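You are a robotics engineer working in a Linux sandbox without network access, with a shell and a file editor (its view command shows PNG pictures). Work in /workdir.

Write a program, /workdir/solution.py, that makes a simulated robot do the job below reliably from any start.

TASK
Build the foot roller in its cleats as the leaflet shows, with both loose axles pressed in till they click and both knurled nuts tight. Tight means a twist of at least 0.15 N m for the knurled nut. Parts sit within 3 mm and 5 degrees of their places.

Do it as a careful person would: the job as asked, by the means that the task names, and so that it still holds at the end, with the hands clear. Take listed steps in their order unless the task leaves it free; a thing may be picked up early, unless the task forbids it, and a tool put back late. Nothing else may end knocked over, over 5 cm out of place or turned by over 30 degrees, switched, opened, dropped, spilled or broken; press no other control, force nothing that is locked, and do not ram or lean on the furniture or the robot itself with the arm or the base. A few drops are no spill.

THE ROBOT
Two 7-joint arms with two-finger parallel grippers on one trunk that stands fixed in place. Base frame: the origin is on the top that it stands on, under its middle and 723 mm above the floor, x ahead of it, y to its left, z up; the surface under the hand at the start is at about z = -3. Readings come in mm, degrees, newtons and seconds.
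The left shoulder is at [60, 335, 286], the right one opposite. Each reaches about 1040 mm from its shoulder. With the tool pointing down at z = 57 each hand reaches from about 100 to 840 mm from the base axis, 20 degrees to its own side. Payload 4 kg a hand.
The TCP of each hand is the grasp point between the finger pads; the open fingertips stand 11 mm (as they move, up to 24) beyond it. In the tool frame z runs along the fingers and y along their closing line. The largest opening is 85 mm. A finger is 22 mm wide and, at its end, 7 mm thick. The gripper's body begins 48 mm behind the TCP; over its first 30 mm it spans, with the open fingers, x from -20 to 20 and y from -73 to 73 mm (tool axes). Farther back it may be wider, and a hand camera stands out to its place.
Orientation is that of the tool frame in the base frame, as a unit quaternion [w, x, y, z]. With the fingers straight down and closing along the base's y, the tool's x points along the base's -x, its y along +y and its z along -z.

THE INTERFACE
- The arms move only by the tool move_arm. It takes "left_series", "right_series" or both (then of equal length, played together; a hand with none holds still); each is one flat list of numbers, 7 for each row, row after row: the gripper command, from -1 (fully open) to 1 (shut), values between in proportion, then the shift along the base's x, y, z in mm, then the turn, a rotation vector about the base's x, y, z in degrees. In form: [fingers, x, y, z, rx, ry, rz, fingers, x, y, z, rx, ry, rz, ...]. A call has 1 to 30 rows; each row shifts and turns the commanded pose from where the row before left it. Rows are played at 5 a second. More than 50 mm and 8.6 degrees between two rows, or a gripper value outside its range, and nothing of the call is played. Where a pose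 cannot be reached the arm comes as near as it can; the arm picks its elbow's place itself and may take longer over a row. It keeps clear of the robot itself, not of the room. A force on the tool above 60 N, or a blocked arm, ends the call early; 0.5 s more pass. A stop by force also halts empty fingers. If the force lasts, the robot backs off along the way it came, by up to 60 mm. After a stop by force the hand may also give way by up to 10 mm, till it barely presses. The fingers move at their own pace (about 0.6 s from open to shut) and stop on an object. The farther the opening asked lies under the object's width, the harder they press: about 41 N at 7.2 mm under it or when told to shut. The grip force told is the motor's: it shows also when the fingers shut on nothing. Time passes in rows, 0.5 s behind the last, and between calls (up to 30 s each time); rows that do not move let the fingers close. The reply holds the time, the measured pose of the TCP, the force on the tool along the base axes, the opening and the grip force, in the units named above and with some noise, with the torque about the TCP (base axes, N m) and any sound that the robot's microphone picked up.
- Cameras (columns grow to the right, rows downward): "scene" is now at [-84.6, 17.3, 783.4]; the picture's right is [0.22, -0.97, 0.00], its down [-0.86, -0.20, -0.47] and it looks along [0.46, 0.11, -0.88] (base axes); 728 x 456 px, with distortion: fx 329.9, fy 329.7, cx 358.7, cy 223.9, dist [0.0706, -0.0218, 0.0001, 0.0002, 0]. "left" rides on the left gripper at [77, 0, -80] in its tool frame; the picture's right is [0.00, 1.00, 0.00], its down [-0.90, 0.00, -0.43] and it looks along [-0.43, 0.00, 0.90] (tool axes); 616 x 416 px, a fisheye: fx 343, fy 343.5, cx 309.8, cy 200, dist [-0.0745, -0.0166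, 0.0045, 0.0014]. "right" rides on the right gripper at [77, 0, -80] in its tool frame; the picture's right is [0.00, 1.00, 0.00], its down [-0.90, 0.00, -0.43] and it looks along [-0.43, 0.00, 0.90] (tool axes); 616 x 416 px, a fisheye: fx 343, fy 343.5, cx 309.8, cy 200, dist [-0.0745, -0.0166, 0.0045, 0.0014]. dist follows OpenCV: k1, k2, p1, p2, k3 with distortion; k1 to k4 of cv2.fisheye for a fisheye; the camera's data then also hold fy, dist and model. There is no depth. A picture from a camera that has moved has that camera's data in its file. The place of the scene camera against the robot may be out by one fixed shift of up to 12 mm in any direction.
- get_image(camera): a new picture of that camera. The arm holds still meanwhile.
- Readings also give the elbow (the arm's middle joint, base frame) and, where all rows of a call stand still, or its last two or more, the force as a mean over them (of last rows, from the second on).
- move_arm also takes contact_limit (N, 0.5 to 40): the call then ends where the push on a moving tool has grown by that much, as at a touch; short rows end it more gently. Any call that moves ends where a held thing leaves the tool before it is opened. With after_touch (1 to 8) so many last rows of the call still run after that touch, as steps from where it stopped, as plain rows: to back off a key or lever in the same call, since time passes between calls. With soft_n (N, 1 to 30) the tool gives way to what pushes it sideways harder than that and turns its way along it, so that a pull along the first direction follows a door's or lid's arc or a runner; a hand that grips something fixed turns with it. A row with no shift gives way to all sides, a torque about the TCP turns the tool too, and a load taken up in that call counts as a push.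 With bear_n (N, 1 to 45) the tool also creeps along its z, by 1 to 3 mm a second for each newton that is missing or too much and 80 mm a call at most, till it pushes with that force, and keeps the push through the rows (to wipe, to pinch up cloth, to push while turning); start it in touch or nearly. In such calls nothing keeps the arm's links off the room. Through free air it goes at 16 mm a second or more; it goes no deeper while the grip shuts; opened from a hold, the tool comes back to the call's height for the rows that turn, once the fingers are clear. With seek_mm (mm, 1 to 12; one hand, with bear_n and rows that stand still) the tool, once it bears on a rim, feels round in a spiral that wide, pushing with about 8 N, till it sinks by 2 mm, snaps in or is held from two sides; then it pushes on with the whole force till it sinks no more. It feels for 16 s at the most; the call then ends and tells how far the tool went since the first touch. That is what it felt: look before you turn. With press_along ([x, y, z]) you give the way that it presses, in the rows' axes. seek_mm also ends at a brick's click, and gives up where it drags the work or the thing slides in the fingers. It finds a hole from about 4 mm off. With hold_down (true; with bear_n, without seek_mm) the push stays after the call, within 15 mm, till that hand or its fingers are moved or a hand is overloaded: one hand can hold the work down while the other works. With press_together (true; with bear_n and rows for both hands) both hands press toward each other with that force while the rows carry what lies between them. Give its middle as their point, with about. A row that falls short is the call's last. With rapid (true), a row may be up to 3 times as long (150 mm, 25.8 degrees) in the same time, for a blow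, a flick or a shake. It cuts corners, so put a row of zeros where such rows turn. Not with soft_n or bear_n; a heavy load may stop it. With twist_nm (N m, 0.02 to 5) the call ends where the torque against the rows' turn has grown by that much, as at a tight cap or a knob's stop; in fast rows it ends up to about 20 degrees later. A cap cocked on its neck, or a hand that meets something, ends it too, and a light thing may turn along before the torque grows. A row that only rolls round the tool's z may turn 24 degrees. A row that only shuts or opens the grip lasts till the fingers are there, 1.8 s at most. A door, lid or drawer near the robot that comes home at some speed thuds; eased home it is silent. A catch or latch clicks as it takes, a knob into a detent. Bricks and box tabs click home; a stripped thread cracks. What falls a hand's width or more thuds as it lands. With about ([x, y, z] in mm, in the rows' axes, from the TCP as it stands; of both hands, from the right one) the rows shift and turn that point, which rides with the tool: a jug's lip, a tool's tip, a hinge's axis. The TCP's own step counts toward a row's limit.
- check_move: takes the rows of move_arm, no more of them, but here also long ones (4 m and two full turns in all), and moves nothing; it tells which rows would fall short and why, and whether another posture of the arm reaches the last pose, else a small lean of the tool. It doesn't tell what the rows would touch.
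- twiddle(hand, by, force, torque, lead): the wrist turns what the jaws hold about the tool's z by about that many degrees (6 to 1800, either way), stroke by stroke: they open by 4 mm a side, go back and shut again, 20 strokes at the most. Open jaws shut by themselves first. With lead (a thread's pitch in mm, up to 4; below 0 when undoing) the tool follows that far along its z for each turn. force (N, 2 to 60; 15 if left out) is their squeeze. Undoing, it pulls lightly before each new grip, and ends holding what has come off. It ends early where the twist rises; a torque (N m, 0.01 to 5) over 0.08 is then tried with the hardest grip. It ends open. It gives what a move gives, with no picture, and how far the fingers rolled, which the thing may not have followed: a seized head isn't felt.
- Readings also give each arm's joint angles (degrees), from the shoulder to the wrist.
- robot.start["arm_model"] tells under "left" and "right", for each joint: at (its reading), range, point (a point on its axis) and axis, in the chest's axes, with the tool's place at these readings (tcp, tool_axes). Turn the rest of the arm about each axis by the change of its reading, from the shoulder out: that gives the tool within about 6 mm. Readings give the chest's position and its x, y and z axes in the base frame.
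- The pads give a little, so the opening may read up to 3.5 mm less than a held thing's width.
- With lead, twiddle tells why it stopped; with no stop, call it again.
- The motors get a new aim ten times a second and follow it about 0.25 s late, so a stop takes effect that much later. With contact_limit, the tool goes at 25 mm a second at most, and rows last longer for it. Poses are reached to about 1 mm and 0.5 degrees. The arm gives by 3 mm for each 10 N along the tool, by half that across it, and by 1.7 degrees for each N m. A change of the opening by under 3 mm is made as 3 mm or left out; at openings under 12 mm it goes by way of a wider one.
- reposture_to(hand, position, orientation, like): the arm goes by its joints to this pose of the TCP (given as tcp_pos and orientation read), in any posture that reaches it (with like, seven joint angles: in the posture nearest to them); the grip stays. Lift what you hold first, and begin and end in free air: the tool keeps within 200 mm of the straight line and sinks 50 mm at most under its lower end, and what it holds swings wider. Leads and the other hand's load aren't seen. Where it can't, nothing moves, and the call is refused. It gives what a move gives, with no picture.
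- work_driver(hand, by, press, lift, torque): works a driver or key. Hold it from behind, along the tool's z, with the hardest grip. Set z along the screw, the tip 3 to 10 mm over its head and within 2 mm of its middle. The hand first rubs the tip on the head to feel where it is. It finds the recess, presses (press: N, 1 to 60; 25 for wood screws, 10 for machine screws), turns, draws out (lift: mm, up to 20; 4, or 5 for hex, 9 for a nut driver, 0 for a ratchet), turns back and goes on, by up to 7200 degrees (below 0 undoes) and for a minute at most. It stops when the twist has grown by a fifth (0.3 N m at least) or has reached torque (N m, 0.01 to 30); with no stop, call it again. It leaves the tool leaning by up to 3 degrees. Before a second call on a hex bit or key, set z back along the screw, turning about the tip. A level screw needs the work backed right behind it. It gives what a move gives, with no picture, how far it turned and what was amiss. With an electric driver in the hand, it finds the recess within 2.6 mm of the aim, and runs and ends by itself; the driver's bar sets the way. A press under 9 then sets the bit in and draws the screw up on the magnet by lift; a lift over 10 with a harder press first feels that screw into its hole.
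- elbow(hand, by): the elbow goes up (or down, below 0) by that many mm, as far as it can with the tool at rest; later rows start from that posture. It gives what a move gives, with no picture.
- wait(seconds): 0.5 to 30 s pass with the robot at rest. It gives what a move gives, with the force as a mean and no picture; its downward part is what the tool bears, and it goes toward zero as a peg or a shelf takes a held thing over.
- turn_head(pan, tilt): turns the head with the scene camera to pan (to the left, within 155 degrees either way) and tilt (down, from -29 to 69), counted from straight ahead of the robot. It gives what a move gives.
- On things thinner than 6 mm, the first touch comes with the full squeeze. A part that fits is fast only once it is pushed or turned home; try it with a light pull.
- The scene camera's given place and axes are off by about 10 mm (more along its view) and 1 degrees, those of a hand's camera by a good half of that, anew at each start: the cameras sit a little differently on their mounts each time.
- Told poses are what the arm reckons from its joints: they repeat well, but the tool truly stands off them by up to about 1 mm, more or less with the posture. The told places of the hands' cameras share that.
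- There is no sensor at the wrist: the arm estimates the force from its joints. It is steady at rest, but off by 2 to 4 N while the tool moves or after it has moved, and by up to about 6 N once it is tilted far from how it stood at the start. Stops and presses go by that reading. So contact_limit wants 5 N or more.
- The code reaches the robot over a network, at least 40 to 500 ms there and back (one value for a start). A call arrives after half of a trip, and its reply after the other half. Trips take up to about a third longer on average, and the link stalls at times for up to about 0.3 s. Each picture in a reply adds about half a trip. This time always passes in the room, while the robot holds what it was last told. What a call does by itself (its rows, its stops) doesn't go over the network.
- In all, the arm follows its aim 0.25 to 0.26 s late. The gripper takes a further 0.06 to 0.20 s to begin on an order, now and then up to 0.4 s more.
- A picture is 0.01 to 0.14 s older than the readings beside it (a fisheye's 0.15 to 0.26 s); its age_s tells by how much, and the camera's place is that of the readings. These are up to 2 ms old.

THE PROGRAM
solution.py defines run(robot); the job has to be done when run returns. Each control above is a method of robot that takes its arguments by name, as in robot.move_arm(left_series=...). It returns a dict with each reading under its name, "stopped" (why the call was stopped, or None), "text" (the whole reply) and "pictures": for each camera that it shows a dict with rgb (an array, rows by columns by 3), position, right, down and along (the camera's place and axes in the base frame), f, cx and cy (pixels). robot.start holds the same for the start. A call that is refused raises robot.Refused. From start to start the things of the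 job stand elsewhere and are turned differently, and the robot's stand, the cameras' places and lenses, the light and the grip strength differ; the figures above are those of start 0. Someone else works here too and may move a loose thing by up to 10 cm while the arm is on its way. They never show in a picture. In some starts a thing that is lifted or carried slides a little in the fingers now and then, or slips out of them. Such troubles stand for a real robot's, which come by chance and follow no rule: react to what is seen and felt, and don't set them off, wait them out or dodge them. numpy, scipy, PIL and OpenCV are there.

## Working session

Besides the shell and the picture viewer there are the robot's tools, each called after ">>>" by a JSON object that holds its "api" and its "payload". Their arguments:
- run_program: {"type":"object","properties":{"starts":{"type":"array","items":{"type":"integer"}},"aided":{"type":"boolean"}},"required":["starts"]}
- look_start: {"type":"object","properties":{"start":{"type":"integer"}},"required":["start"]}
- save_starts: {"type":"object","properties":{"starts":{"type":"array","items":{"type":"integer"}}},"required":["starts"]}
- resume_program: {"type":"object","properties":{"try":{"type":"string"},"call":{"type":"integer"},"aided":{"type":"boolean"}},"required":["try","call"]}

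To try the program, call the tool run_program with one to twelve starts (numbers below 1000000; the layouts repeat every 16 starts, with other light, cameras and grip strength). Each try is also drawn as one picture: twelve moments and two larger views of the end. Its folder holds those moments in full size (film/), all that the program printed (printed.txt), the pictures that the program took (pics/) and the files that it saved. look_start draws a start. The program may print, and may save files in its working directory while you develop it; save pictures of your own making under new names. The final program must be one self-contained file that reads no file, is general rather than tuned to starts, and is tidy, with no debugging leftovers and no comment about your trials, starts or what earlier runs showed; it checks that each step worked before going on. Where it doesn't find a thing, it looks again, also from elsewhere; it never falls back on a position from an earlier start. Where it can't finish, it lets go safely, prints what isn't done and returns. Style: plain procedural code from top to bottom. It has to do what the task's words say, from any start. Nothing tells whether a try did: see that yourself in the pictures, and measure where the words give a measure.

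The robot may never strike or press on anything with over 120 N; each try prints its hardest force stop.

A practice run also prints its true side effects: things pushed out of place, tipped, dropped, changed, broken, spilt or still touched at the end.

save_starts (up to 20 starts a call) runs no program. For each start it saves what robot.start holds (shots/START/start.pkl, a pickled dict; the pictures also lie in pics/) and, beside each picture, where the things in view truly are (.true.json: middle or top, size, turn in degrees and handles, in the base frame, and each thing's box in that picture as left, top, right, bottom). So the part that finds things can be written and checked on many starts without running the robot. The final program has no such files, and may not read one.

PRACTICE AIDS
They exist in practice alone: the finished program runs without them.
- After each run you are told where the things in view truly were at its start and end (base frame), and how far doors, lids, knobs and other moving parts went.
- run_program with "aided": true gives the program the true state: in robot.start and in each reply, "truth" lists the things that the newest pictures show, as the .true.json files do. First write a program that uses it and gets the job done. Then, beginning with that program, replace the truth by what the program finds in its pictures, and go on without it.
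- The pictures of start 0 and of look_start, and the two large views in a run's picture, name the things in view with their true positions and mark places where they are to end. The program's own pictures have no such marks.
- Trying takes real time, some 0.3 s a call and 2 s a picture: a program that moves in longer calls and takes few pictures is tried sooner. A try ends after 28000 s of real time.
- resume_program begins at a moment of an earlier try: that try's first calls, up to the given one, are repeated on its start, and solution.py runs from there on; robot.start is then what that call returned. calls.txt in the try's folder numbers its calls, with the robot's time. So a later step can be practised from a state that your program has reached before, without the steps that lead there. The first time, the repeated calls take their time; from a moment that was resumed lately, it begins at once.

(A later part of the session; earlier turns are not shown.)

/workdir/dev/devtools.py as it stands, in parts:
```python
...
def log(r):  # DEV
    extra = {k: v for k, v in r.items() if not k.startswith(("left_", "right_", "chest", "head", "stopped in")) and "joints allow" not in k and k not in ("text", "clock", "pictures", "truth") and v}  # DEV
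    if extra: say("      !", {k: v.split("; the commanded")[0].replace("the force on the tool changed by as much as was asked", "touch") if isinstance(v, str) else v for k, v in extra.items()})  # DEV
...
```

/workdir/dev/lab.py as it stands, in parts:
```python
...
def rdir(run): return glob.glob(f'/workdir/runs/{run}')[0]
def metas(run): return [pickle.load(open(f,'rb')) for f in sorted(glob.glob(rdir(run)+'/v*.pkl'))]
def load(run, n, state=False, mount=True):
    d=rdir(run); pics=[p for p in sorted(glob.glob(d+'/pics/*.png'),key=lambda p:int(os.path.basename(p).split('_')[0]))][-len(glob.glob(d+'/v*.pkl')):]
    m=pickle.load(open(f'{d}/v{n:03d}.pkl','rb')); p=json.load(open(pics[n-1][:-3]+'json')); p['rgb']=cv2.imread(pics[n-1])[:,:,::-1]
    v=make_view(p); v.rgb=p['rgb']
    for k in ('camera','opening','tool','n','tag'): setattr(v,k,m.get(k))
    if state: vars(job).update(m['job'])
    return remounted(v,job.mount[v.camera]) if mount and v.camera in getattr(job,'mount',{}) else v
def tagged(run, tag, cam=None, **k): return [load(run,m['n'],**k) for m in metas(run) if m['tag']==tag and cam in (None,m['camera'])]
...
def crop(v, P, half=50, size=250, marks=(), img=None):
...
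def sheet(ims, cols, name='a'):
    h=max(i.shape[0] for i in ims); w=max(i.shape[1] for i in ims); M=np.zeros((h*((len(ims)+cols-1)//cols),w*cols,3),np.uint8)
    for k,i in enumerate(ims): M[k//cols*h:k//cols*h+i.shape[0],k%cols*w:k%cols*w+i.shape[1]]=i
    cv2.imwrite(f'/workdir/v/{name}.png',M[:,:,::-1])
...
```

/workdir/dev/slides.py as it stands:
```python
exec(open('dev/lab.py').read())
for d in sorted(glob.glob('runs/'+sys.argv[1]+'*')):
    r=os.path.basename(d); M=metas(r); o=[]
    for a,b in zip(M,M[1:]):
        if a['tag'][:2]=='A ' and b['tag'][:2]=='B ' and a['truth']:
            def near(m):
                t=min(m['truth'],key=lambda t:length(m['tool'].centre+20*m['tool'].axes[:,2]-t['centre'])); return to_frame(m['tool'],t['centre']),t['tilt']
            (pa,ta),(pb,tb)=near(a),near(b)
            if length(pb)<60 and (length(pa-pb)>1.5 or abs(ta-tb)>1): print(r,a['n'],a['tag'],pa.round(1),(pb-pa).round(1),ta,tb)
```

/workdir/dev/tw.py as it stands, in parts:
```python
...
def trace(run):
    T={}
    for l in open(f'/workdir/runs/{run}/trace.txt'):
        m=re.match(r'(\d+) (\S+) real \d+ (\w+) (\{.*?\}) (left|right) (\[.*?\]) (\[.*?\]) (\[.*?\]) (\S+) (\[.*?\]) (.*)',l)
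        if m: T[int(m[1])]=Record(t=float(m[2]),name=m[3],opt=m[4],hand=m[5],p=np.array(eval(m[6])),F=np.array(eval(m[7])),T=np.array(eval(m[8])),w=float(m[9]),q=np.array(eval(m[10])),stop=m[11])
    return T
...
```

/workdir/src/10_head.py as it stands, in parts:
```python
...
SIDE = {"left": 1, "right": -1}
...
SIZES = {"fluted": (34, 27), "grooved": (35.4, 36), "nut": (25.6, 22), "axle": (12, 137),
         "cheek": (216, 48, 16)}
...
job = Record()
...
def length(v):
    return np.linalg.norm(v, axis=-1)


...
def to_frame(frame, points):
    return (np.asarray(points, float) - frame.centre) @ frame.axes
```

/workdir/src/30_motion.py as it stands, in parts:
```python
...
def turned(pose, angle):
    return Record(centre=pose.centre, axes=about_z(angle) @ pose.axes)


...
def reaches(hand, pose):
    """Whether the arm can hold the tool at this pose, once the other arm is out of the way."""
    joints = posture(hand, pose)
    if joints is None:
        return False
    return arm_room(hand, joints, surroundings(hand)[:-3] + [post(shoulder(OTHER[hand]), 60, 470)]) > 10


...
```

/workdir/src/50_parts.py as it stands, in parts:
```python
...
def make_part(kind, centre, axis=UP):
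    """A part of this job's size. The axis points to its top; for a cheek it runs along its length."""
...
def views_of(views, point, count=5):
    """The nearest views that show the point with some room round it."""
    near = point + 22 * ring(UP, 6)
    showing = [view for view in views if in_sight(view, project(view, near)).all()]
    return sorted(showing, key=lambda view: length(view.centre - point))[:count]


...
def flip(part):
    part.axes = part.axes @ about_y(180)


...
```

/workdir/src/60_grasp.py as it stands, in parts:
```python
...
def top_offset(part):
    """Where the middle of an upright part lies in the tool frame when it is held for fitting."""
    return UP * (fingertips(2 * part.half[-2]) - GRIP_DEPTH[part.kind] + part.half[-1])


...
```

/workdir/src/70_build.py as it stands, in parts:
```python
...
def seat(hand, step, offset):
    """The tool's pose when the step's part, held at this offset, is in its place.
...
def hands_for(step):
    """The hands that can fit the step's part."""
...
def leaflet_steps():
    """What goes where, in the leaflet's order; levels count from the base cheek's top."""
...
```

```bash
cd /workdir && cat > dev/l.sh <<'E'
#!/bin/bash
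# l.sh run from-pattern count [grep -v pattern]
cd /workdir; awk -v p="$2" '$0~p{f=1} f' runs/$1/log.txt | grep -vE "${4:- seen }" | grep -v "hand): touch'}" | sed -E "s/ +/ /g; s/\[ /[/g; s/ \]/]/g; s/, / /g; s/ T \[[^]]*\]//; s/ j7 .*//; s/ real [0-9]+//; s/; the commanded.*//; s/ 'stopped[^']*hand\)': '[^']*'//; s/ grow [-0-9.]+//; s/^\[[0-9]+ /[/" | cut -c1-150 | head -$3
E
chmod +x dev/l.sh; python3 dev/slides.py 020; grep -nE "STEP|TROUBLE" runs/020_start12/log.txt | cut -c1-60 | grep -B1 TROUBLE | head -14
```

```text
020_start10 109 A cheek [-0.1  0.1 18.5] [ 0.6 -0.3 -0.5] 0 2
020_start11 76 A fluted [-0.3 -0.3 19.6] [-1.6  0.4 -1. ] 0 2
020_start13 35 A fluted [ 0.4  0.7 19.4] [-0.4 -0.7 -2.6] 0 0
020_start13 94 A cheek [-0.2  0.1 17.8] [ 0.7  0.5 -0.4] 0 2
020_start15 60 A fluted [ 0.1 -0.7 18.4] [-0.1  1.4  0.7] 0 0
020_start15 93 A cheek [-0.4  0.6 17. ] [-0.5  0.4  0.1] 0 2
020_start5 119 A cheek [ 0.2 -0.3 16.8] [-0.9  0.3  6.8] 0 0
020_start7 91 A grooved [ 1.1 -1.2 21.3] [ 0.2  1.1 -1. ] 0 0
020_start8 91 A cheek [-0.1  0.3 18. ] [-0.7 -0.1 -0.8] 0 2
020_start9 84 A cheek [ 0.3 -0.1 18.2] [-0.5  0.4 -0.9] 0 3
39:[218 c117 v30] STEP 2 fluted 26.0 0.0 real 300
43:[234 c127 v32] TROUBLE the right arm was stopped (stopped
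--
82:[412 c228 v56] STEP 6 fluted 26.0 54.0 real 600
101:[499 c255 v59] TROUBLE the fluted does not go down
132:[662 c327 v74] TROUBLE the fluted does not go down
--
174:[898 c438 v98] STEP 10 grooved 78.0 0.0 real 1816
178:[912 c447 v100] TROUBLE the left arm was stopped (stoppe
199:[1004 c500 v115] STEP 11 grooved -78.0 0.0 real 1924
201:[1010 c504 v116] TROUBLE the grooved is not where it was
221:[1111 c560 v131] STEP 12 grooved 78.0 36.0 real 2020
226:[1131 c570 v133] TROUBLE the right hand was stopped (sto
--
```

```bash
cd /workdir && dev/l.sh 020_start12 "STEP 2 " 52 " seen [gcn]|held " | awk '!/seen/ || NR<16'
```

```text
[c117 v30] STEP 2 fluted 26.0 0.0
[c121 v31] hover right fluted [392.89 53.34 23.6] moved [0.43 -0.39 -0.05] match 0.68 grip -15.79 0.0 [0. 0. 18.99] 7.73
[c128 v32] off the mark [-2.88 1.75 -3.62] [0.44 0.18 0.49]
[c167 v44] seen fluted [170.27 -2.21 10.89] match 0.78 hue 0.04 tilt 0.0 
[c167 v44] seen fluted [404.58 4.94 23.64] match 0.46 hue -0.24 tilt 0.0 
[c167 v44] seen fluted [478.35 415.52 23.82] match 0.45 hue -0.24 tilt 0.0 
[c167 v44] seen fluted [344.96 415.55 23.82] match 0.52 hue -0.27 tilt 0.0 
[c167 v44] seen fluted [370.94 338.16 23.87] match 0.52 hue -0.29 tilt 0.0 
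[c167 v44] seen fluted [338.76 528.78 10.87] match 0.6 hue -0.26 tilt 0.0 
[c167 v44] seen fluted [407.91 483.58 23.73] match 0.49 hue -0.25 tilt 0.0 
[c167 v44] seen fluted [207.94 85.85 23.81] match 0.44 hue -0.23 tilt 0.0 
[c167 v44] seen fluted [240.58 521.27 10.9] match 0.59 hue -0.26 tilt 0.0 
[c172 v45] hover left fluted [207.29 85.79 23.74] moved [-0.65 -0.06 -0.06] match 0.76 grip -90.79 0.0 [0. 0. 18.99] 7.88
[c181 v47] at [0.51 -0.03 43.91] F [-0.1 -1.7 -0.1] w 33.6 g 68.2
[c183 v47] STEP 3 fluted -26.0 0.0
[c186 v48] hover left fluted [403.86 5.22 23.59] moved [-0.72 0.27 -0.06] match 0.74 grip -0.79 0.0 [0. 0. 18.99] 7.71
[c191 v49] off the mark [0.14 0.18 1.72] [0.12 0.11 -0.01]
[c195 v50] at [0.11 -0.12 40.85] F [-1.5 -1.2 -0.3] w 32.3 g 68.8
[c197 v50] STEP 4 fluted 26.0 27.0
[c200 v51] hover left fluted [168.34 -2.02 11.] moved [-1.92 0.19 0.11] match 0.75 grip -0.79 0.0 [0. 0. 18.99] 8.09
[c208 v53] at [0.08 -0.32 91.06] F [-0.7 -1.1 1.8] w 33.6 g 68.2
[c209 v53] ! {'the left tool went since the first touch': [-2.7 1.1 -79.0]}
[c210 v53] at [-2.52 0.48 12.96] F [0.0 -2.0 1.0] w 33.6 g 67.9
[c212 v53] at [-2.32 0.58 18.56] F [0.2 -0.6 -2.6] w 33.6 g 68.1
[c214 v53] STEP 5 fluted -26.0 27.0
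[c217 v54] hover left fluted [370.68 338.01 23.81] moved [-0.26 -0.14 -0.06] match 0.72 grip -0.79 0.0 [0. 0. 18.99] 7.94
[c226 v56] at [-0.17 -0.21 17.97] F [2.2 -1.5 1.7] w 32.3 g 68.2
[c228 v56] STEP 6 fluted 26.0 54.0
[c231 v57] hover left fluted [345.18 415.63 23.76] moved [0.23 0.08 -0.06] match 0.86 grip -0.79 0.0 [0. 0. 18.99] 7.89
[c239 v59] at [0.15 -0.02 8.51] F [0.5 -0.4 2.2] w 33.3 g 67.4
[c240 v59] ! {'the left tool went since the first touch': [-1.2 5.7 1.2]}
[c241 v59] at [-1.15 6.98 10.41] F [1.6 -6.7 -2.6] w 33.3 g 67.7
[c242 v59] off the mark [-0.5 1.8 -0.4] [-0. 0.11 0.46]
[c244 v59] at [-0.55 7.08 10.61] F [-0.2 -2.5 0.6] w 33.3 g 67.9
[c245 v59] ! {'the left tool went since the first touch': [1.7 -11.4 0.0]}
[c246 v59] at [-0.15 -5.52 10.51] F [2.5 2.0 -1.4] w 33.3 g 67.5
[c247 v59] off the mark [-2.5 -0.9 -0.6] [0.12 0.11 -0.11]
[c249 v59] at [1.55 -5.72 11.91] F [-0.8 0.3 -1.3] w 33.3 g 67.4
[c250 v59] ! {'the left tool went since the first touch': [-3.7 9.6 -2.4]}
[c251 v59] at [-1.95 6.28 10.41] F [4.8 -8.1 0.2] w 32.8 g 67.6
[c252 v59] off the mark [-0.9 1.8 -0.5] [-0. -0.23 -0.12]
[c254 v59] off the mark [-3.9 3.6 -0.58] [-1.25 0.81 -0.12]
[c255 v59] TROUBLE the fluted does not go down
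[c304 v72] hover left fluted [344.75 415.67 23.83] moved [-0.04 0.01 -0.05] match 0.76 grip -0.79 0.0 [0. 0. 18.99] 7.95
[c312 v74] at [0.16 -0.32 75.18] F [-2.1 -2.2 -1.2] w 32.8 g 68.9
[c313 v74] ! {'the left tool went since the first touch': [-2.4 -5.5 -0.1]}
[c314 v74] at [-4.04 -6.02 75.18] F [-0.1 -2.1 0.8] w 32.8 g 69.1
```

```bash
cd /workdir && cat > dev/drops.py <<'E'
# where slipped parts left the hand, and where they came to lie
exec(open('/workdir/dev/tw.py').read().split('def series')[0])
for d in sorted(glob.glob('runs/'+sys.argv[1]+'*')):
    r=os.path.basename(d); T=trace(r); ev=[c for c in T if 'left the tool' in T[c].stop]
    if not ev: continue
    M=metas(r)
    for c in ev:
        e=T[c]; before=[m for m in M if m['clock']<e.t]; A=[m for m in before if m['tag'][:2]=='A '][-1]; after=[m for m in M if m['clock']>e.t][:12]
        kind=A['tag'][2:]; J=A['job']; known=[p.centre for p in J['parts']+J['fixed'] if getattr(p,'kind','')==kind]
        new={(tuple(t['centre']),t['tilt']) for m in after for t in (m['truth'] or []) if kind in t['name'] and all(length(k-t['centre'])>8 for k in known)}
        print(r[4:],c,e.name[:4],kind,'after %.0fs'%(e.t-A['clock']),'from',to_frame(J['base'],A['tool'].centre).round(),'at',to_frame(J['base'],e.p).round(),'->',[(to_frame(J['base'],p).round().tolist(),t) for p,t in new][:3])
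E
python3 dev/drops.py 018; python3 dev/drops.py 020
```

```text
start1 241 repo fluted after 5s from [-104.  412.    6.] at [-30. 282.  74.] -> [([6.0, 305.0, 4.0], 180)]
start1 506 repo nut after 5s from [  2. 189.  24.] at [125.   9. 203.] -> []
start11 280 move fluted after 4s from [ 64. 230.  17.] at [ 64. 230.  70.] -> [([76.0, 201.0, 6.0], 180)]
start11 1038 move fluted after 2s from [ 36. 202.  22.] at [ 36. 202.  77.] -> []
start12 127 repo fluted after 4s from [ 78. -85.  24.] at [ 102. -158.  155.] -> [([89.0, -132.0, 5.0], 0)]
start12 447 repo grooved after 5s from [  25. -343.   31.] at [ 85. -40. 182.] -> [([86.0, -43.0, 9.0], 0), ([3.0, 111.0, 23.0], 90)]
start12 570 move grooved after 3s from [ 88. -48.  29.] at [  69. -113.   84.] -> [([73.0, 0.0, 9.0], 0), ([-73.0, 0.0, 9.0], 0), ([73.0, -89.0, 9.0], 0)]
start13 275 move fluted after 16s from [ 42. 392.   6.] at [-33. 330.  71.] -> [([-29.0, 329.0, 5.0], 180)]
start13 455 repo nut after 6s from [ 199. -349.   10.] at [153. -94. 170.] -> []
start13 519 repo nut after 7s from [-84. 324.  24.] at [ 13. 253. 110.] -> []
start13 615 repo nut after 6s from [-60. 297.  23.] at [ -4. 257.  98.] -> []
start14 312 repo grooved after 6s from [  64. -174.   32.] at [  37. -231.  296.] -> [([38.0, -238.0, 9.0], 0)]
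start14 698 repo nut after 5s from [ 59. 294.  19.] at [  6. 250.  55.] -> []
start5 173 repo fluted after 5s from [161. 292.  24.] at [ 44.  40. 162.] -> [([44.0, 50.0, 6.0], 0)]
start5 271 repo fluted after 4s from [151. 390.  11.] at [165. 272. 149.] -> [([164.0, 294.0, 6.0], 0)]
start5 594 repo cheek after 4s from [ 1. 97. 17.] at [ 38.  68. 189.] -> [([37.0, 68.0, 1.0], 0)]
```

```bash
cd /workdir && cat > dev/seen.py <<'E'
# compares the logged surveys with the truth
exec(open('/workdir/dev/lab.py').read()); import re
from collections import defaultdict
H=defaultdict(list); n=0
for d in sorted(sum((glob.glob('runs/'+a+'*') for a in sys.argv[1:]),[])):
    r=os.path.basename(d); S=defaultdict(list)
    for l in open(d+'/log.txt').read().split('does not take')[0].split('fluted does not go')[0].split('\n'):
        m=re.search(r'v(\d+)\] +(seen|poor) (\w+) \[(.*?)\] match (\S+) grow (\S+)(?: hue (\S*))? tilt (\S+)',l)
        if m: S[int(m[1])].append(Record(ok=m[2]=='seen',kind=m[3],c=np.array(m[4].split(),float),match=float(m[5]),hue=float(m[7] or 'nan'),tilt=float(m[8])))
    for v,P in S.items():
        m=pickle.load(open(f'{d}/v{v:03d}.pkl','rb')); base=pickle.load(open(sorted(glob.glob(d+'/c*.pkl'))[0],'rb'))['base']; n+=1; out=[]
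        for t in m['truth']:
            k=[w for w in t['name'].split() if w in SIZES]; b=to_frame(base,t['centre'])
            if not k or (abs(b[1])<5 and abs(b[0])<90): continue
            k=k[0]; p=min(P,key=lambda p:length(p.c-t['centre'])); e=length(p.c-t['centre'])
            if e<10 and p.ok: H[k].append(p.hue)
            if e>4 or p.kind!=k or not p.ok: out.append(f"{k}@{b.round()} tilt {t['tilt']}: "+(f'{p.kind} e={e:.0f} m={p.match} hue={p.hue} tilt={p.tilt:.0f}' if e<25 else 'missed'))
        if out: print(r[4:],v,'; '.join(out))
print(n,'surveys'); 
for k in ('fluted','grooved'): print(k,np.percentile(H[k],[0,1,5,50,95,99,100]))
E
python3 dev/seen.py 018 020 | sed -E 's/ +/ /g' | cut -c1-200
```

```text
start12 24 grooved@[-142. -144. -4.] tilt 0: grooved e=8 m=0.7 hue=0.04 tilt=21
start12 44 grooved@[-142. -144. -4.] tilt 0: fluted e=4 m=0.78 hue=0.04 tilt=0
start16 24 fluted@[148. 348. 5.] tilt 0: fluted e=5 m=0.53 hue=0.02 tilt=20
start5 76 grooved@[-152. -156. -3.] tilt 0: grooved e=6 m=0.72 hue=0.22 tilt=14
58 surveys
fluted [-0.29 -0.27 -0.25 -0.07 0. 0.01 0.03]
grooved [0.04 0.05 0.07 0.16 0.22 0.25 0.26]
```

```bash
cd /workdir && dev/l.sh 020_start5 "STEP 16" 26 " seen [gfn]|poor"; echo; dev/l.sh 020_start6 "STEP 16" 4 " seen [gfn]|poor"; echo; dev/l.sh 020_start14 "STEP 17" 22 " seen [gf]|poor|held "; grep "seen nut" runs/020_start14/log.txt | sed -n 5,6p | tr -s ' '
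```

```text
[c503 v117] STEP 16 cheek 0 108
[c509 v118] hover right cheek [326.83 276.39 18.45] moved [0.06 -0.01 -0.21] match 1.0 grip 3.0 0.14 [0. 0. 17.2] 2.67
[c512 v118] held [0.01 0.3 17.35] width 44.5 44.5 [0.5 2.0 -0.9] 41.8
[c520 v120] at [0.51 0.75 5.76] F [0.2 1.0 0.7] w 44.5 g 41.8
[c521 v120] ! {'the right tool went since the first touch': [-1.3 -1.2 -1.6]}
[c522 v120] at [-1.19 -0.45 4.06] F [2.4 3.1 2.7] w 44.5 g 41.3
[c523 v120] off the mark [-0.1 0.1 -3.] [0.11 0. 0.]
[c525 v120] at [-1.19 -0.95 3.96] F [0.4 1.9 -1.7] w 44.5 g 42.1
[c526 v120] ! {'the right tool went since the first touch': [-0.7 -1.7 -0.2]}
[c527 v120] at [-2.69 -1.25 4.46] F [9.2 3.9 2.2] w 44.5 g 42.0
[c528 v120] off the mark [-1.2 -0.1 -1.8] [0.01 -0.46 0.]
[c530 v120] at [-1.69 -0.95 3.56] F [1.2 2.2 -2.8] w 44.5 g 41.2
[c531 v120] ! {'the right tool went since the first touch': [-0.2 0.5 -0.4]}
[c532 v120] at [-1.79 -0.05 3.26] F [2.7 3.0 1.4] w 44.5 g 41.6
[c533 v120] off the mark [0.1 -0.3 -2.9] [0. -0.11 0.11]
[c535 v120] off the mark [-2.2 -0.1 1.45] [0.1 0.35 0.92]
[c536 v120] TROUBLE the cheek does not go down
[c585 v132] seen cheek [327.46 275.8 18.6] match 0.67 hue tilt 0.37 
[c588 v133] hover left cheek [328.33 275.78 18.6] moved [0.87 -0.01 -0.] match 0.99 grip 2.54 0.13 [0. 0. 17.2] 2.6
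[c591 v133] held [0.13 -0.01 17.] width 44.5 44.5 [0.5 -1.9 0.9] 41.3
[c594 v134] ! {'stopped': 'stopped (left hand): the held thing left the tool' 'heard': 'thud'}
[c594 v134] TROUBLE the left arm was stopped (stopped (left hand): the held thing left the tool
[c595 v134] off the mark [-0.32 1.15 -1.34] [-0.16 0.52 0.07]
[c634 v146] seen cheek [365.35 249.05 18.39] match 0.55 hue tilt 1.94 
[c634 v146] TROUBLE no cheek is to be had
[c673 v158] seen cheek [365.55 248.91 17.46] match 0.6 hue tilt 2.08 

[c385 v87] STEP 16 cheek 0 108
[c385 v87] TROUBLE no cheek is to be had
[c424 v99] seen cheek [306.29 115.77 19.44] match 0.69 hue tilt 1.34 
[c424 v99] TROUBLE no cheek is to be had

[c476 v108] STEP 17 nut 78.0 124
[c476 v108] shift nut tilt 85.36 to [432.3 -166.76 39.36] 44.64
[c482 v109] hover left nut [525.99 -304.13 13.29] moved [-1.79 -1.26 -0.] match 0.42 grip -0.99 -50.0 [0. 0. 20.34] 2.99
[c497 v111] hover left nut [445.74 -160.68 24.88] moved [-0.16 -0.77 -0.] match 0.6 grip -3.59 0.0 [0. 0. 20.77] 7.35
[c497 v111] shift nut tilt 0.0 to [430.95 -167.43 39.64] 45.0
[c500 v112] hover left nut [445.19 -159.94 24.91] moved [-0.71 -0.03 0.02] match 1.0 grip -3.59 -45.0 [-2. 0. 20.34] 2.83
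[c503 v113] hover left nut [446.38 -161.4 24.88] moved [0.48 -1.49 -0.01] match 0.44 grip 26.41 0.0 [0. 0. 20.77] 7.35
[c503 v113] shift nut tilt 0.0 to [430.95 -167.43 39.64] 45.0
[c507 v114] hover left nut [445.84 -161.48 24.91] moved [-0.05 -1.58 0.02] match 0.98 grip 26.41 -45.0 [-2. 0. 20.34] 2.83
[c511 v115] hover left nut [445.3 -160.56 24.89] moved [-0.6 -0.66 0.] match 0.52 grip -33.59 0.0 [0. 0. 20.77] 7.35
[c511 v115] shift nut tilt 0.0 to [453.84 -147.25 39.64] 45.0
[c514 v116] hover left nut [445.41 -158.96 24.91] moved [-0.49 0.95 0.03] match 0.94 grip -33.59 -45.0 [-2. 0. 20.34] 2.83
[c514 v116] TROUBLE no nut is to be had
[c553 v128] seen nut [447.17 -159.48 25.12] match 0.36 hue 0.37 tilt 0.0 [0. 0. -1.] [1.98 1.88 1.79 1.7 1.54 1.48 1.44 1.4]
[c553 v128] seen nut [440.08 405.56 13.34] match 0.63 hue 0.38 tilt 86.56 [-0.12 -0.99 -0.06] [-0.44 0.17 -0.56 1.07]
[c553 v128] shift nut tilt 0.0 to [453.06 -148.42 41.05] -45.0
[c556 v129] hover right nut [448.27 -159.39 25.08] moved [1.1 0.09 -0.04] match 0.78 grip 56.41 45.0 [0. 0. 20.34] 1.65
[c567 v130] shift nut tilt 89.76 to [451.36 -173.01 35.78] -65.24
[c571 v131] hover right nut [445.82 -161.46 27.36] moved [0.99 -0.2 -0.] match 0.58 grip -123.5 25.0 [-4. 0. 17.34] 1.66
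[c586 v133] hover right nut [444.94 -159.61 24.88] moved [0.39 -0.04 -0.01] match 0.8 grip -3.59 0.0 [0. 0. 20.77] 7.35
[c595 v135] at [-0.22 -0.11 9.36] F [-0.4 -1.4 -0.8] w 27.6 g 52.7
[c596 v135] stroke 288.0 0.0
[574 c351 v86] seen nut [ 527.78 -302.87 13.29] match 0.58 grow -0.8 hue 0.37 tilt 85.36 [-1. 0.02 -0.08] []
[934 c553 v128] seen nut [ 447.17 -159.48 25.12] match 0.36 grow -0.06 hue 0.37 tilt 0.0 [ 0. 0. -1.] [1.98 1.88 1.79 1.7 1.54 1.48 1.44 1.4 ]
```

```bash
cd /workdir && grep -E "poor|seen nut" runs/020_start9/log.txt | tr -s ' ' | cut -c1-150 | head -5; echo; dev/l.sh 020_start13 "STEP 17" 24 " seen [gf]|poor|held |stroke|off the|thud" | head -22;  dev/l.sh 020_start13 "STEP 18" 4 "xxx"; echo; dev/l.sh 020_start11 "STEP 7" 26 " seen |poor|off the"
```

```text
[134 c87 v24] seen nut [ 474.36 -307.73 -0.54] match 0.66 grow 0.05 hue 0.25 tilt 21.07 [0.01 0.36 0.93] [-0.86 -1. -0.97 -0.9 -0.87]
[134 c87 v24] seen nut [521.44 457.97 2.69] match 0.53 grow -0.4 hue 0.2 tilt 0.0 [-0. -0. 1.] [-0.99 -0.96 -0.9 -0.89 -0.74 -0.74 -0.62 -0.54]
[954 c519 v100] seen nut [ 474.58 -305.48 2.86] match 0.6 grow -0.57 hue 0.25 tilt 0.0 [-0. 0. 1.] [-0.97 -0.96 -0.84 -0.7 ]

[c446 v95] STEP 17 nut 78.0 124
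[c449 v96] hover left nut [527.89 -85.23 9.86] moved [0.77 -0.7 -0.01] match 0.84 grip 3.35 0.0 [0. 0. 20.56] 2.28
[c494 v109] seen nut [160.99 627.15 14.85] match 0.68 hue 0.25 tilt 39.39 [-0.03 0.63 0.77] [-0.72 -0.58]
[c494 v109] seen nut [408.37 217.95 26.96] match 0.36 hue 0.29 tilt 87.52 [-0.54 -0.84 0.04] [-0.47 0.6 1.]
[c494 v109] shift nut tilt 39.39 to [203.97 572.39 40.14] -19.39
[c501 v110] hover left nut [160.78 627.03 14.85] moved [-0.22 -0.12 0.] match 0.95 grip 92.32 20.0 [-4. 0. 15.88] 2.99
[c513 v112] hover left nut [206.1 570.2 23.83] moved [1.54 -0.76 -0.01] match 0.9 grip 3.35 0.0 [0. 0. 20.56] 6.87
[c558 v125] seen nut [302.79 506.3 23.26] match 0.8 hue 0.27 tilt 0.0 [0. -0. 1.] [-1. -0.9 -0.89 -0.88 -0.67]
[c564 v126] hover left nut [302.79 506.3 23.26] moved [0. 0. 0.] match 0.0 grip 3.35 0.0 [0. 0. 20.56] 6.29
[c564 v126] TROUBLE the nut is not where it was
[c603 v138] seen nut [230.69 545.65 23.64] match 0.72 hue 0.28 tilt 0.0 [0. -0. 1.] [-0.99 -0.94 -0.9 -0.63]
[c609 v139] hover left nut [231.39 545.03 23.63] moved [0.7 -0.62 -0.01] match 0.84 grip 3.35 0.0 [0. 0. 20.56] 6.67
[c654 v152] seen nut [299.33 510.96 23.55] match 0.67 hue 0.28 tilt 0.0 [0. -0. 1.] [-0.98 -0.95 -0.91 -0.85 -0.71]
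[c660 v153] hover left nut [299.92 510.05 23.54] moved [0.59 -0.92 -0.01] match 0.88 grip -26.65 0.0 [0. 0. 20.56] 6.58
[c669 v155] at [-0.36 0.28 7.13] F [0.3 0.4 0.5] w 27.2 g 38.7
[c670 v155] at [-0.66 -0.12 5.73] F [-2.5 -0.8 1.3] w 27.2 g 39.1
[c675 v155] ! {'stopped': 'stopped in row 4 (left hand): the torque grew by the amount asked'}
[c675 v155] at [0.14 -0.12 5.53] F [1.5 -0.6 0.8] w 26.8 g 18.7
[c677 v155] at [0.54 0.08 4.83] F [2.7 1.6 0.3] w 26.8 g 18.7
[c682 v155] at [-0.46 -0.12 4.33] F [2.7 0.6 -0.5] w 26.4 g 18.3
[c687 v155] at [0.04 -0.12 3.23] F [3.1 0.1 -1.8] w 27.2 g 17.8
[c692 v155] at [-0.26 -0.12 2.53] F [2.8 0.9 -1.8] w 26.8 g 18.5
[c743 v155] STEP 18 nut -78.0 124
[c743 v155] TROUBLE no nut is to be had
[c783 v167] seen nut [408.46 217.76 29.04] match 0.36 hue 0.29 tilt 12.71 [-0.17 0.14 0.98] [-0.88 0.02 -0.99 -0.53 -0.32 -0.51 -0.09 -0.48]
[c783 v167] TROUBLE no nut is to be had

[c373 v77] STEP 7 fluted -26.0 54.0
[c373 v77] shift fluted tilt 0.0 to [269.77 566.37 32.6] 45.0
[c376 v78] hover left fluted [262.21 632.72 19.89] moved [-0.32 -1.02 -0.05] match 0.73 grip 8.42 -45.0 [-2. 0. 15.2] 2.05
[c379 v78] held [-2.29 -0.58 15.42] width 34.8 33.33 [-1.8 0.7 2.9] 49.7
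[c381 v79] refused left [-95.3 37.4 -0.1 139.7 89.7 -44.9 -4.1] [2.67 3.12 -0.01 106.06 7.47 66.84 5.53]
[c388 v79] shift fluted tilt 89.87 to [271. 516.55 31.55] 0
[c392 v80] hover left fluted [259.19 572.57 24.24] moved [-2.74 -3.36 0.] match 0.77 grip 38.29 0.0 [0. 0. 8.27] 1.63
[c395 v80] held [0.22 -0.32 8.16] width 26.4 26.47 [-0.8 0.3 2.2] 49.8
[c401 v81] shift fluted tilt 89.76 to [271. 516.55 31.55] 0
[c404 v82] hover left fluted [272.76 518.04 40.14] moved [2.08 1.3 -0.] match 0.45 grip 38.61 0.0 [0. 0. 8.27] 17.53
[c407 v82] held [0.69 0.51 8.16] width 26.8 26.47 [-1.9 0.0 1.1] 49.7
[c413 v83] shift fluted tilt 89.76 to [271. 516.55 31.55] 0
[c416 v84] hover left fluted [275.59 520.75 40.14] moved [4.45 3.82 -0.] match 0.0 grip 38.59 0.0 [0. 0. 8.27] 17.53
[c416 v84] TROUBLE the fluted is not where it was
[c455 v96] shift fluted tilt 88.97 to [275.29 487. 32.47] -1.03
[c462 v97] hover left fluted [269.38 515.28 24.06] moved [-0.39 -1.02 -0.] match 0.7 grip -52.75 0.0 [0. 0. 9.2] 2.95
[c465 v97] held [-0.01 0.01 9.04] width 35.2 33.33 [-0.8 0.0 0.7] 49.7
[c471 v98] shift fluted tilt 89.67 to [275.4 486.87 33.05] 0
[c474 v99] hover left fluted [276.9 487.38 24.06] moved [0.93 0.17 -0.] match 0.59 grip 38.49 0.0 [0. 0. 9.77] 2.95
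[c477 v99] held [-0.08 0.25 9.64] width 26.4 26.47 [-0.9 -0.7 -0.1] 50.0
[c483 v100] shift fluted tilt 89.63 to [275.4 486.87 33.05] 0
[c486 v101] hover left fluted [274.98 485.78 23.86] moved [-0.45 -0.79 -0.] match 0.75 grip 38.56 0.0 [0. 0. 9.77] 2.75
[c489 v101] held [0.27 -0.24 9.94] width 26.4 26.47 [0.1 0.5 0.3] 49.9
[c495 v102] shift fluted tilt 89.62 to [275.4 486.87 33.05] 0
[c498 v103] hover left fluted [275.54 486.51 23.56] moved [-0.08 -0.78 -0.] match 0.81 grip 38.36 0.0 [0. 0. 9.77] 2.45
[c501 v103] held [-0.24 -0.3 9.34] width 26.4 26.47 [-1.5 0.1 -0.1] 49.5
```

```bash
cd /workdir && python3 - <<'E'
exec(open('/workdir/dev/lab.py').read())
r='020_start13'; load(r,168,state=True)
V=[load(r,n) for n in range(156,180)]
P=np.array([408,218,27.]); W=views_of(V,P,12)
print(to_frame(job.base,P),job.scale)
ims=[crop(v,P,60,300) for v in W[::2]]
r='020_start9'; load(r,25,state=True); V=tagged(r,'survey'); P=np.array([474,-306,2.]); ims+=[crop(v,P,40,300) for v in views_of(V,P,2)]
sheet(ims,4)
E
dev/l.sh 020_start10 "STEP" 400 " seen |poor|off the|held " | grep -B3 TROUBLE | head -9;  for s in 6 8; do dev/l.sh 020_start$s "STEP" 400 " seen |poor|held " | grep -B3 "did not get" | head -4; done; dev/l.sh 020_start11 "STEP" 400 " seen |poor|held " | grep -B4 "slipped" | head -5
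```

```text
[ 97.13 -39.32   6.08] 0.9712327813444865
[c233 v53] at [-0.03 0.4 -0.16] F [-0.3 -0.5 -0.4] w 34.4 g 71.9
[c235 v53] STEP 9 fluted -26.0 81.0
[c235 v53] shift fluted tilt 87.89 to [391.54 389.37 37.03] 27.89
[c238 v53] TROUBLE the left hand has no clear way there
--
[c337 v76] at [-0.41 -0.01 49.32] F [0.1 -1.5 -2.4] w 34.4 g 71.6
[c339 v76] STEP 12 grooved 78.0 36.0
[c342 v77] hover left grooved [290.98 -315.04 27.68] moved [-0.57 -0.27 -0.06] match 0.91 grip -12.98 0.0 [0. 0. 21.69] 15.49
[c347 v77] TROUBLE the fingers did not get the grooved
[c138 v33] at [0.39 -0.28 43.38] F [1.8 -0.5 -1.2] w 32.5 g 28.8
[c140 v33] STEP 3 fluted -26.0 0.0
[c145 v34] hover right fluted [416.5 269.68 23.87] moved [0.33 -0.12 -0.05] match 0.8 grip -8.56 0.0 [0. 0. 18.89] 7.63
[c150 v34] TROUBLE the fingers did not get the fluted
[c126 v33] at [0.34 0.07 44.1] F [-0.8 -1.1 0.4] w 33.5 g 57.3
[c128 v33] STEP 3 fluted -26.0 0.0
[c131 v34] hover right fluted [452.13 208.29 16.48] moved [-0.1 -0.38 -0.06] match 0.68 grip 39.05 0.0 [0. 0. 19.03] 7.9
[c136 v34] TROUBLE the fingers did not get the fluted
[c258 v53] shift fluted tilt 89.99 to [300.68 520.94 31.55] 0
[c261 v54] hover left fluted [300.61 520.36 24.11] moved [-0.03 -0.58 -0.] match 0.77 grip 38.55 0.0 [0. 0. 8.27] 1.5
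[c270 v55] shift fluted tilt 89.99 to [300.68 520.94 31.55] 0
[c273 v56] hover left fluted [301.45 520.84 24.31] moved [0.28 0.05 -0.] match 0.77 grip 38.3 0.0 [0. 0. 8.27] 1.7
[c280 v57] TROUBLE the part has slipped out of the fingers
```

View /workdir/v/a.png

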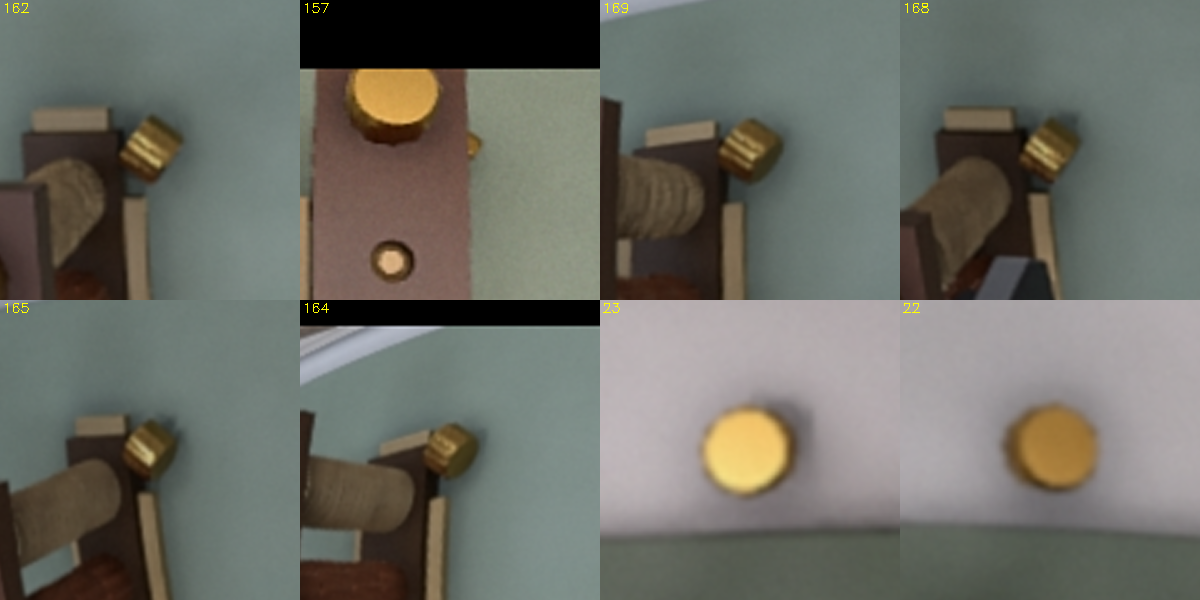

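```bash
cd /workdir && grep -c "since the first touch" runs/018*/log.txt runs/020*/log.txt | sed 's/runs.//; s/.log.txt//' | tr '\n' ' '; cat >> dev/lab.py <<'E'
RUNS=[os.path.basename(d) for d in sorted(glob.glob('/workdir/runs/018*')+glob.glob('/workdir/runs/020*'),key=lambda d:int(d.split('start')[1]))]
def first_state(run,k=0):
    f=sorted(glob.glob(rdir(run)+'/c*.pkl'),key=lambda f:int(f.split('/c')[-1][:-4]))[k]
    vars(job).clear(); vars(job).update(pickle.load(open(f,'rb'))); job.failed=[]
    job.now={h+'_joint angles':[12-SIDE[h]*job.mat.yaw,-3,0,55,0,70,0] for h in SIDE}
    for p in job.parts:
        if getattr(p,'opens',None) is not None and p.kind=='nut' and p.opens@p.axes[:,2]>0: flip(p)
E
python3 - <<'E'
exec(open('/workdir/dev/lab.py').read())
print()
for r in RUNS:
    first_state(r); S=leaflet_steps(); o=[]
    for st in S[-2:]:
        for h in SIDE:
            home=seat(h,st,top_offset(make_part('nut',job.base.centre)))
            o.append(''.join('#' if reaches(h,turned(home,-a)) else '.' for a in np.linspace(0,288,13)))
    print(r[9:],job.base.centre[:2].round(),round(job.mat.yaw),' '.join(''.join(h[0] for h in hands_for(S[i])) or '-' for i in (0,1,2,3,8,9,10,11,14,15,16)),*[x if '.' in x else 'all' for x in o])
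E
```

```text
018_start1:0 018_start2:0 018_start3:0 018_start4:0 020_start10:0 020_start11:1 020_start12:9 020_start13:0 020_start14:1 020_start15:0 020_start16:0 020_start5:3 020_start6:0 020_start7:0 020_start8:0 020_start9:0 
1 [272.  72.] -1 lr lr lr lr lr lr lr lr lr lr lr all all all all
2 [321.  71.] -9 lr lr lr lr lr lr lr lr lr lr lr all all all all
3 [314.  95.] -4 lr lr lr lr lr lr lr lr lr lr lr all all all all
4 [310. 132.] -8 lr lr lr lr lr lr lr lr lr lr lr all all all all
5 [332. 179.] 3 lr lr lr lr lr lr lr lr lr lr lr all all all all
6 [364. 187.] -9 lr lr lr lr lr lr lr lr lr lr lr all all all all
7 [278.  71.] -4 lr lr lr lr lr lr lr lr lr lr lr all all all all
8 [331.  11.] 9 lr lr lr lr lr lr lr lr lr lr lr all all all all
9 [347. 101.] -12 lr lr lr lr lr lr lr lr lr lr lr all all all all
10 [347.  63.] -13 lr lr lr lr lr lr lr lr lr lr lr all all all all
11 [272. 284.] 8 lr r lr r lr r l - l - lr all all ............. .............
12 [316. 140.] -1 lr lr lr lr lr lr lr lr lr lr lr all all all all
13 [309. 252.] 3 lr lr lr lr lr lr lr r lr r lr all all all all
14 [333.  12.] -4 lr lr lr lr lr lr lr lr lr lr lr all all all all
15 [353. 167.] -12 lr lr lr lr lr lr lr lr lr lr lr all all all all
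16 [322. 179.] -7 lr lr lr lr lr lr lr lr lr lr lr all all all all
```

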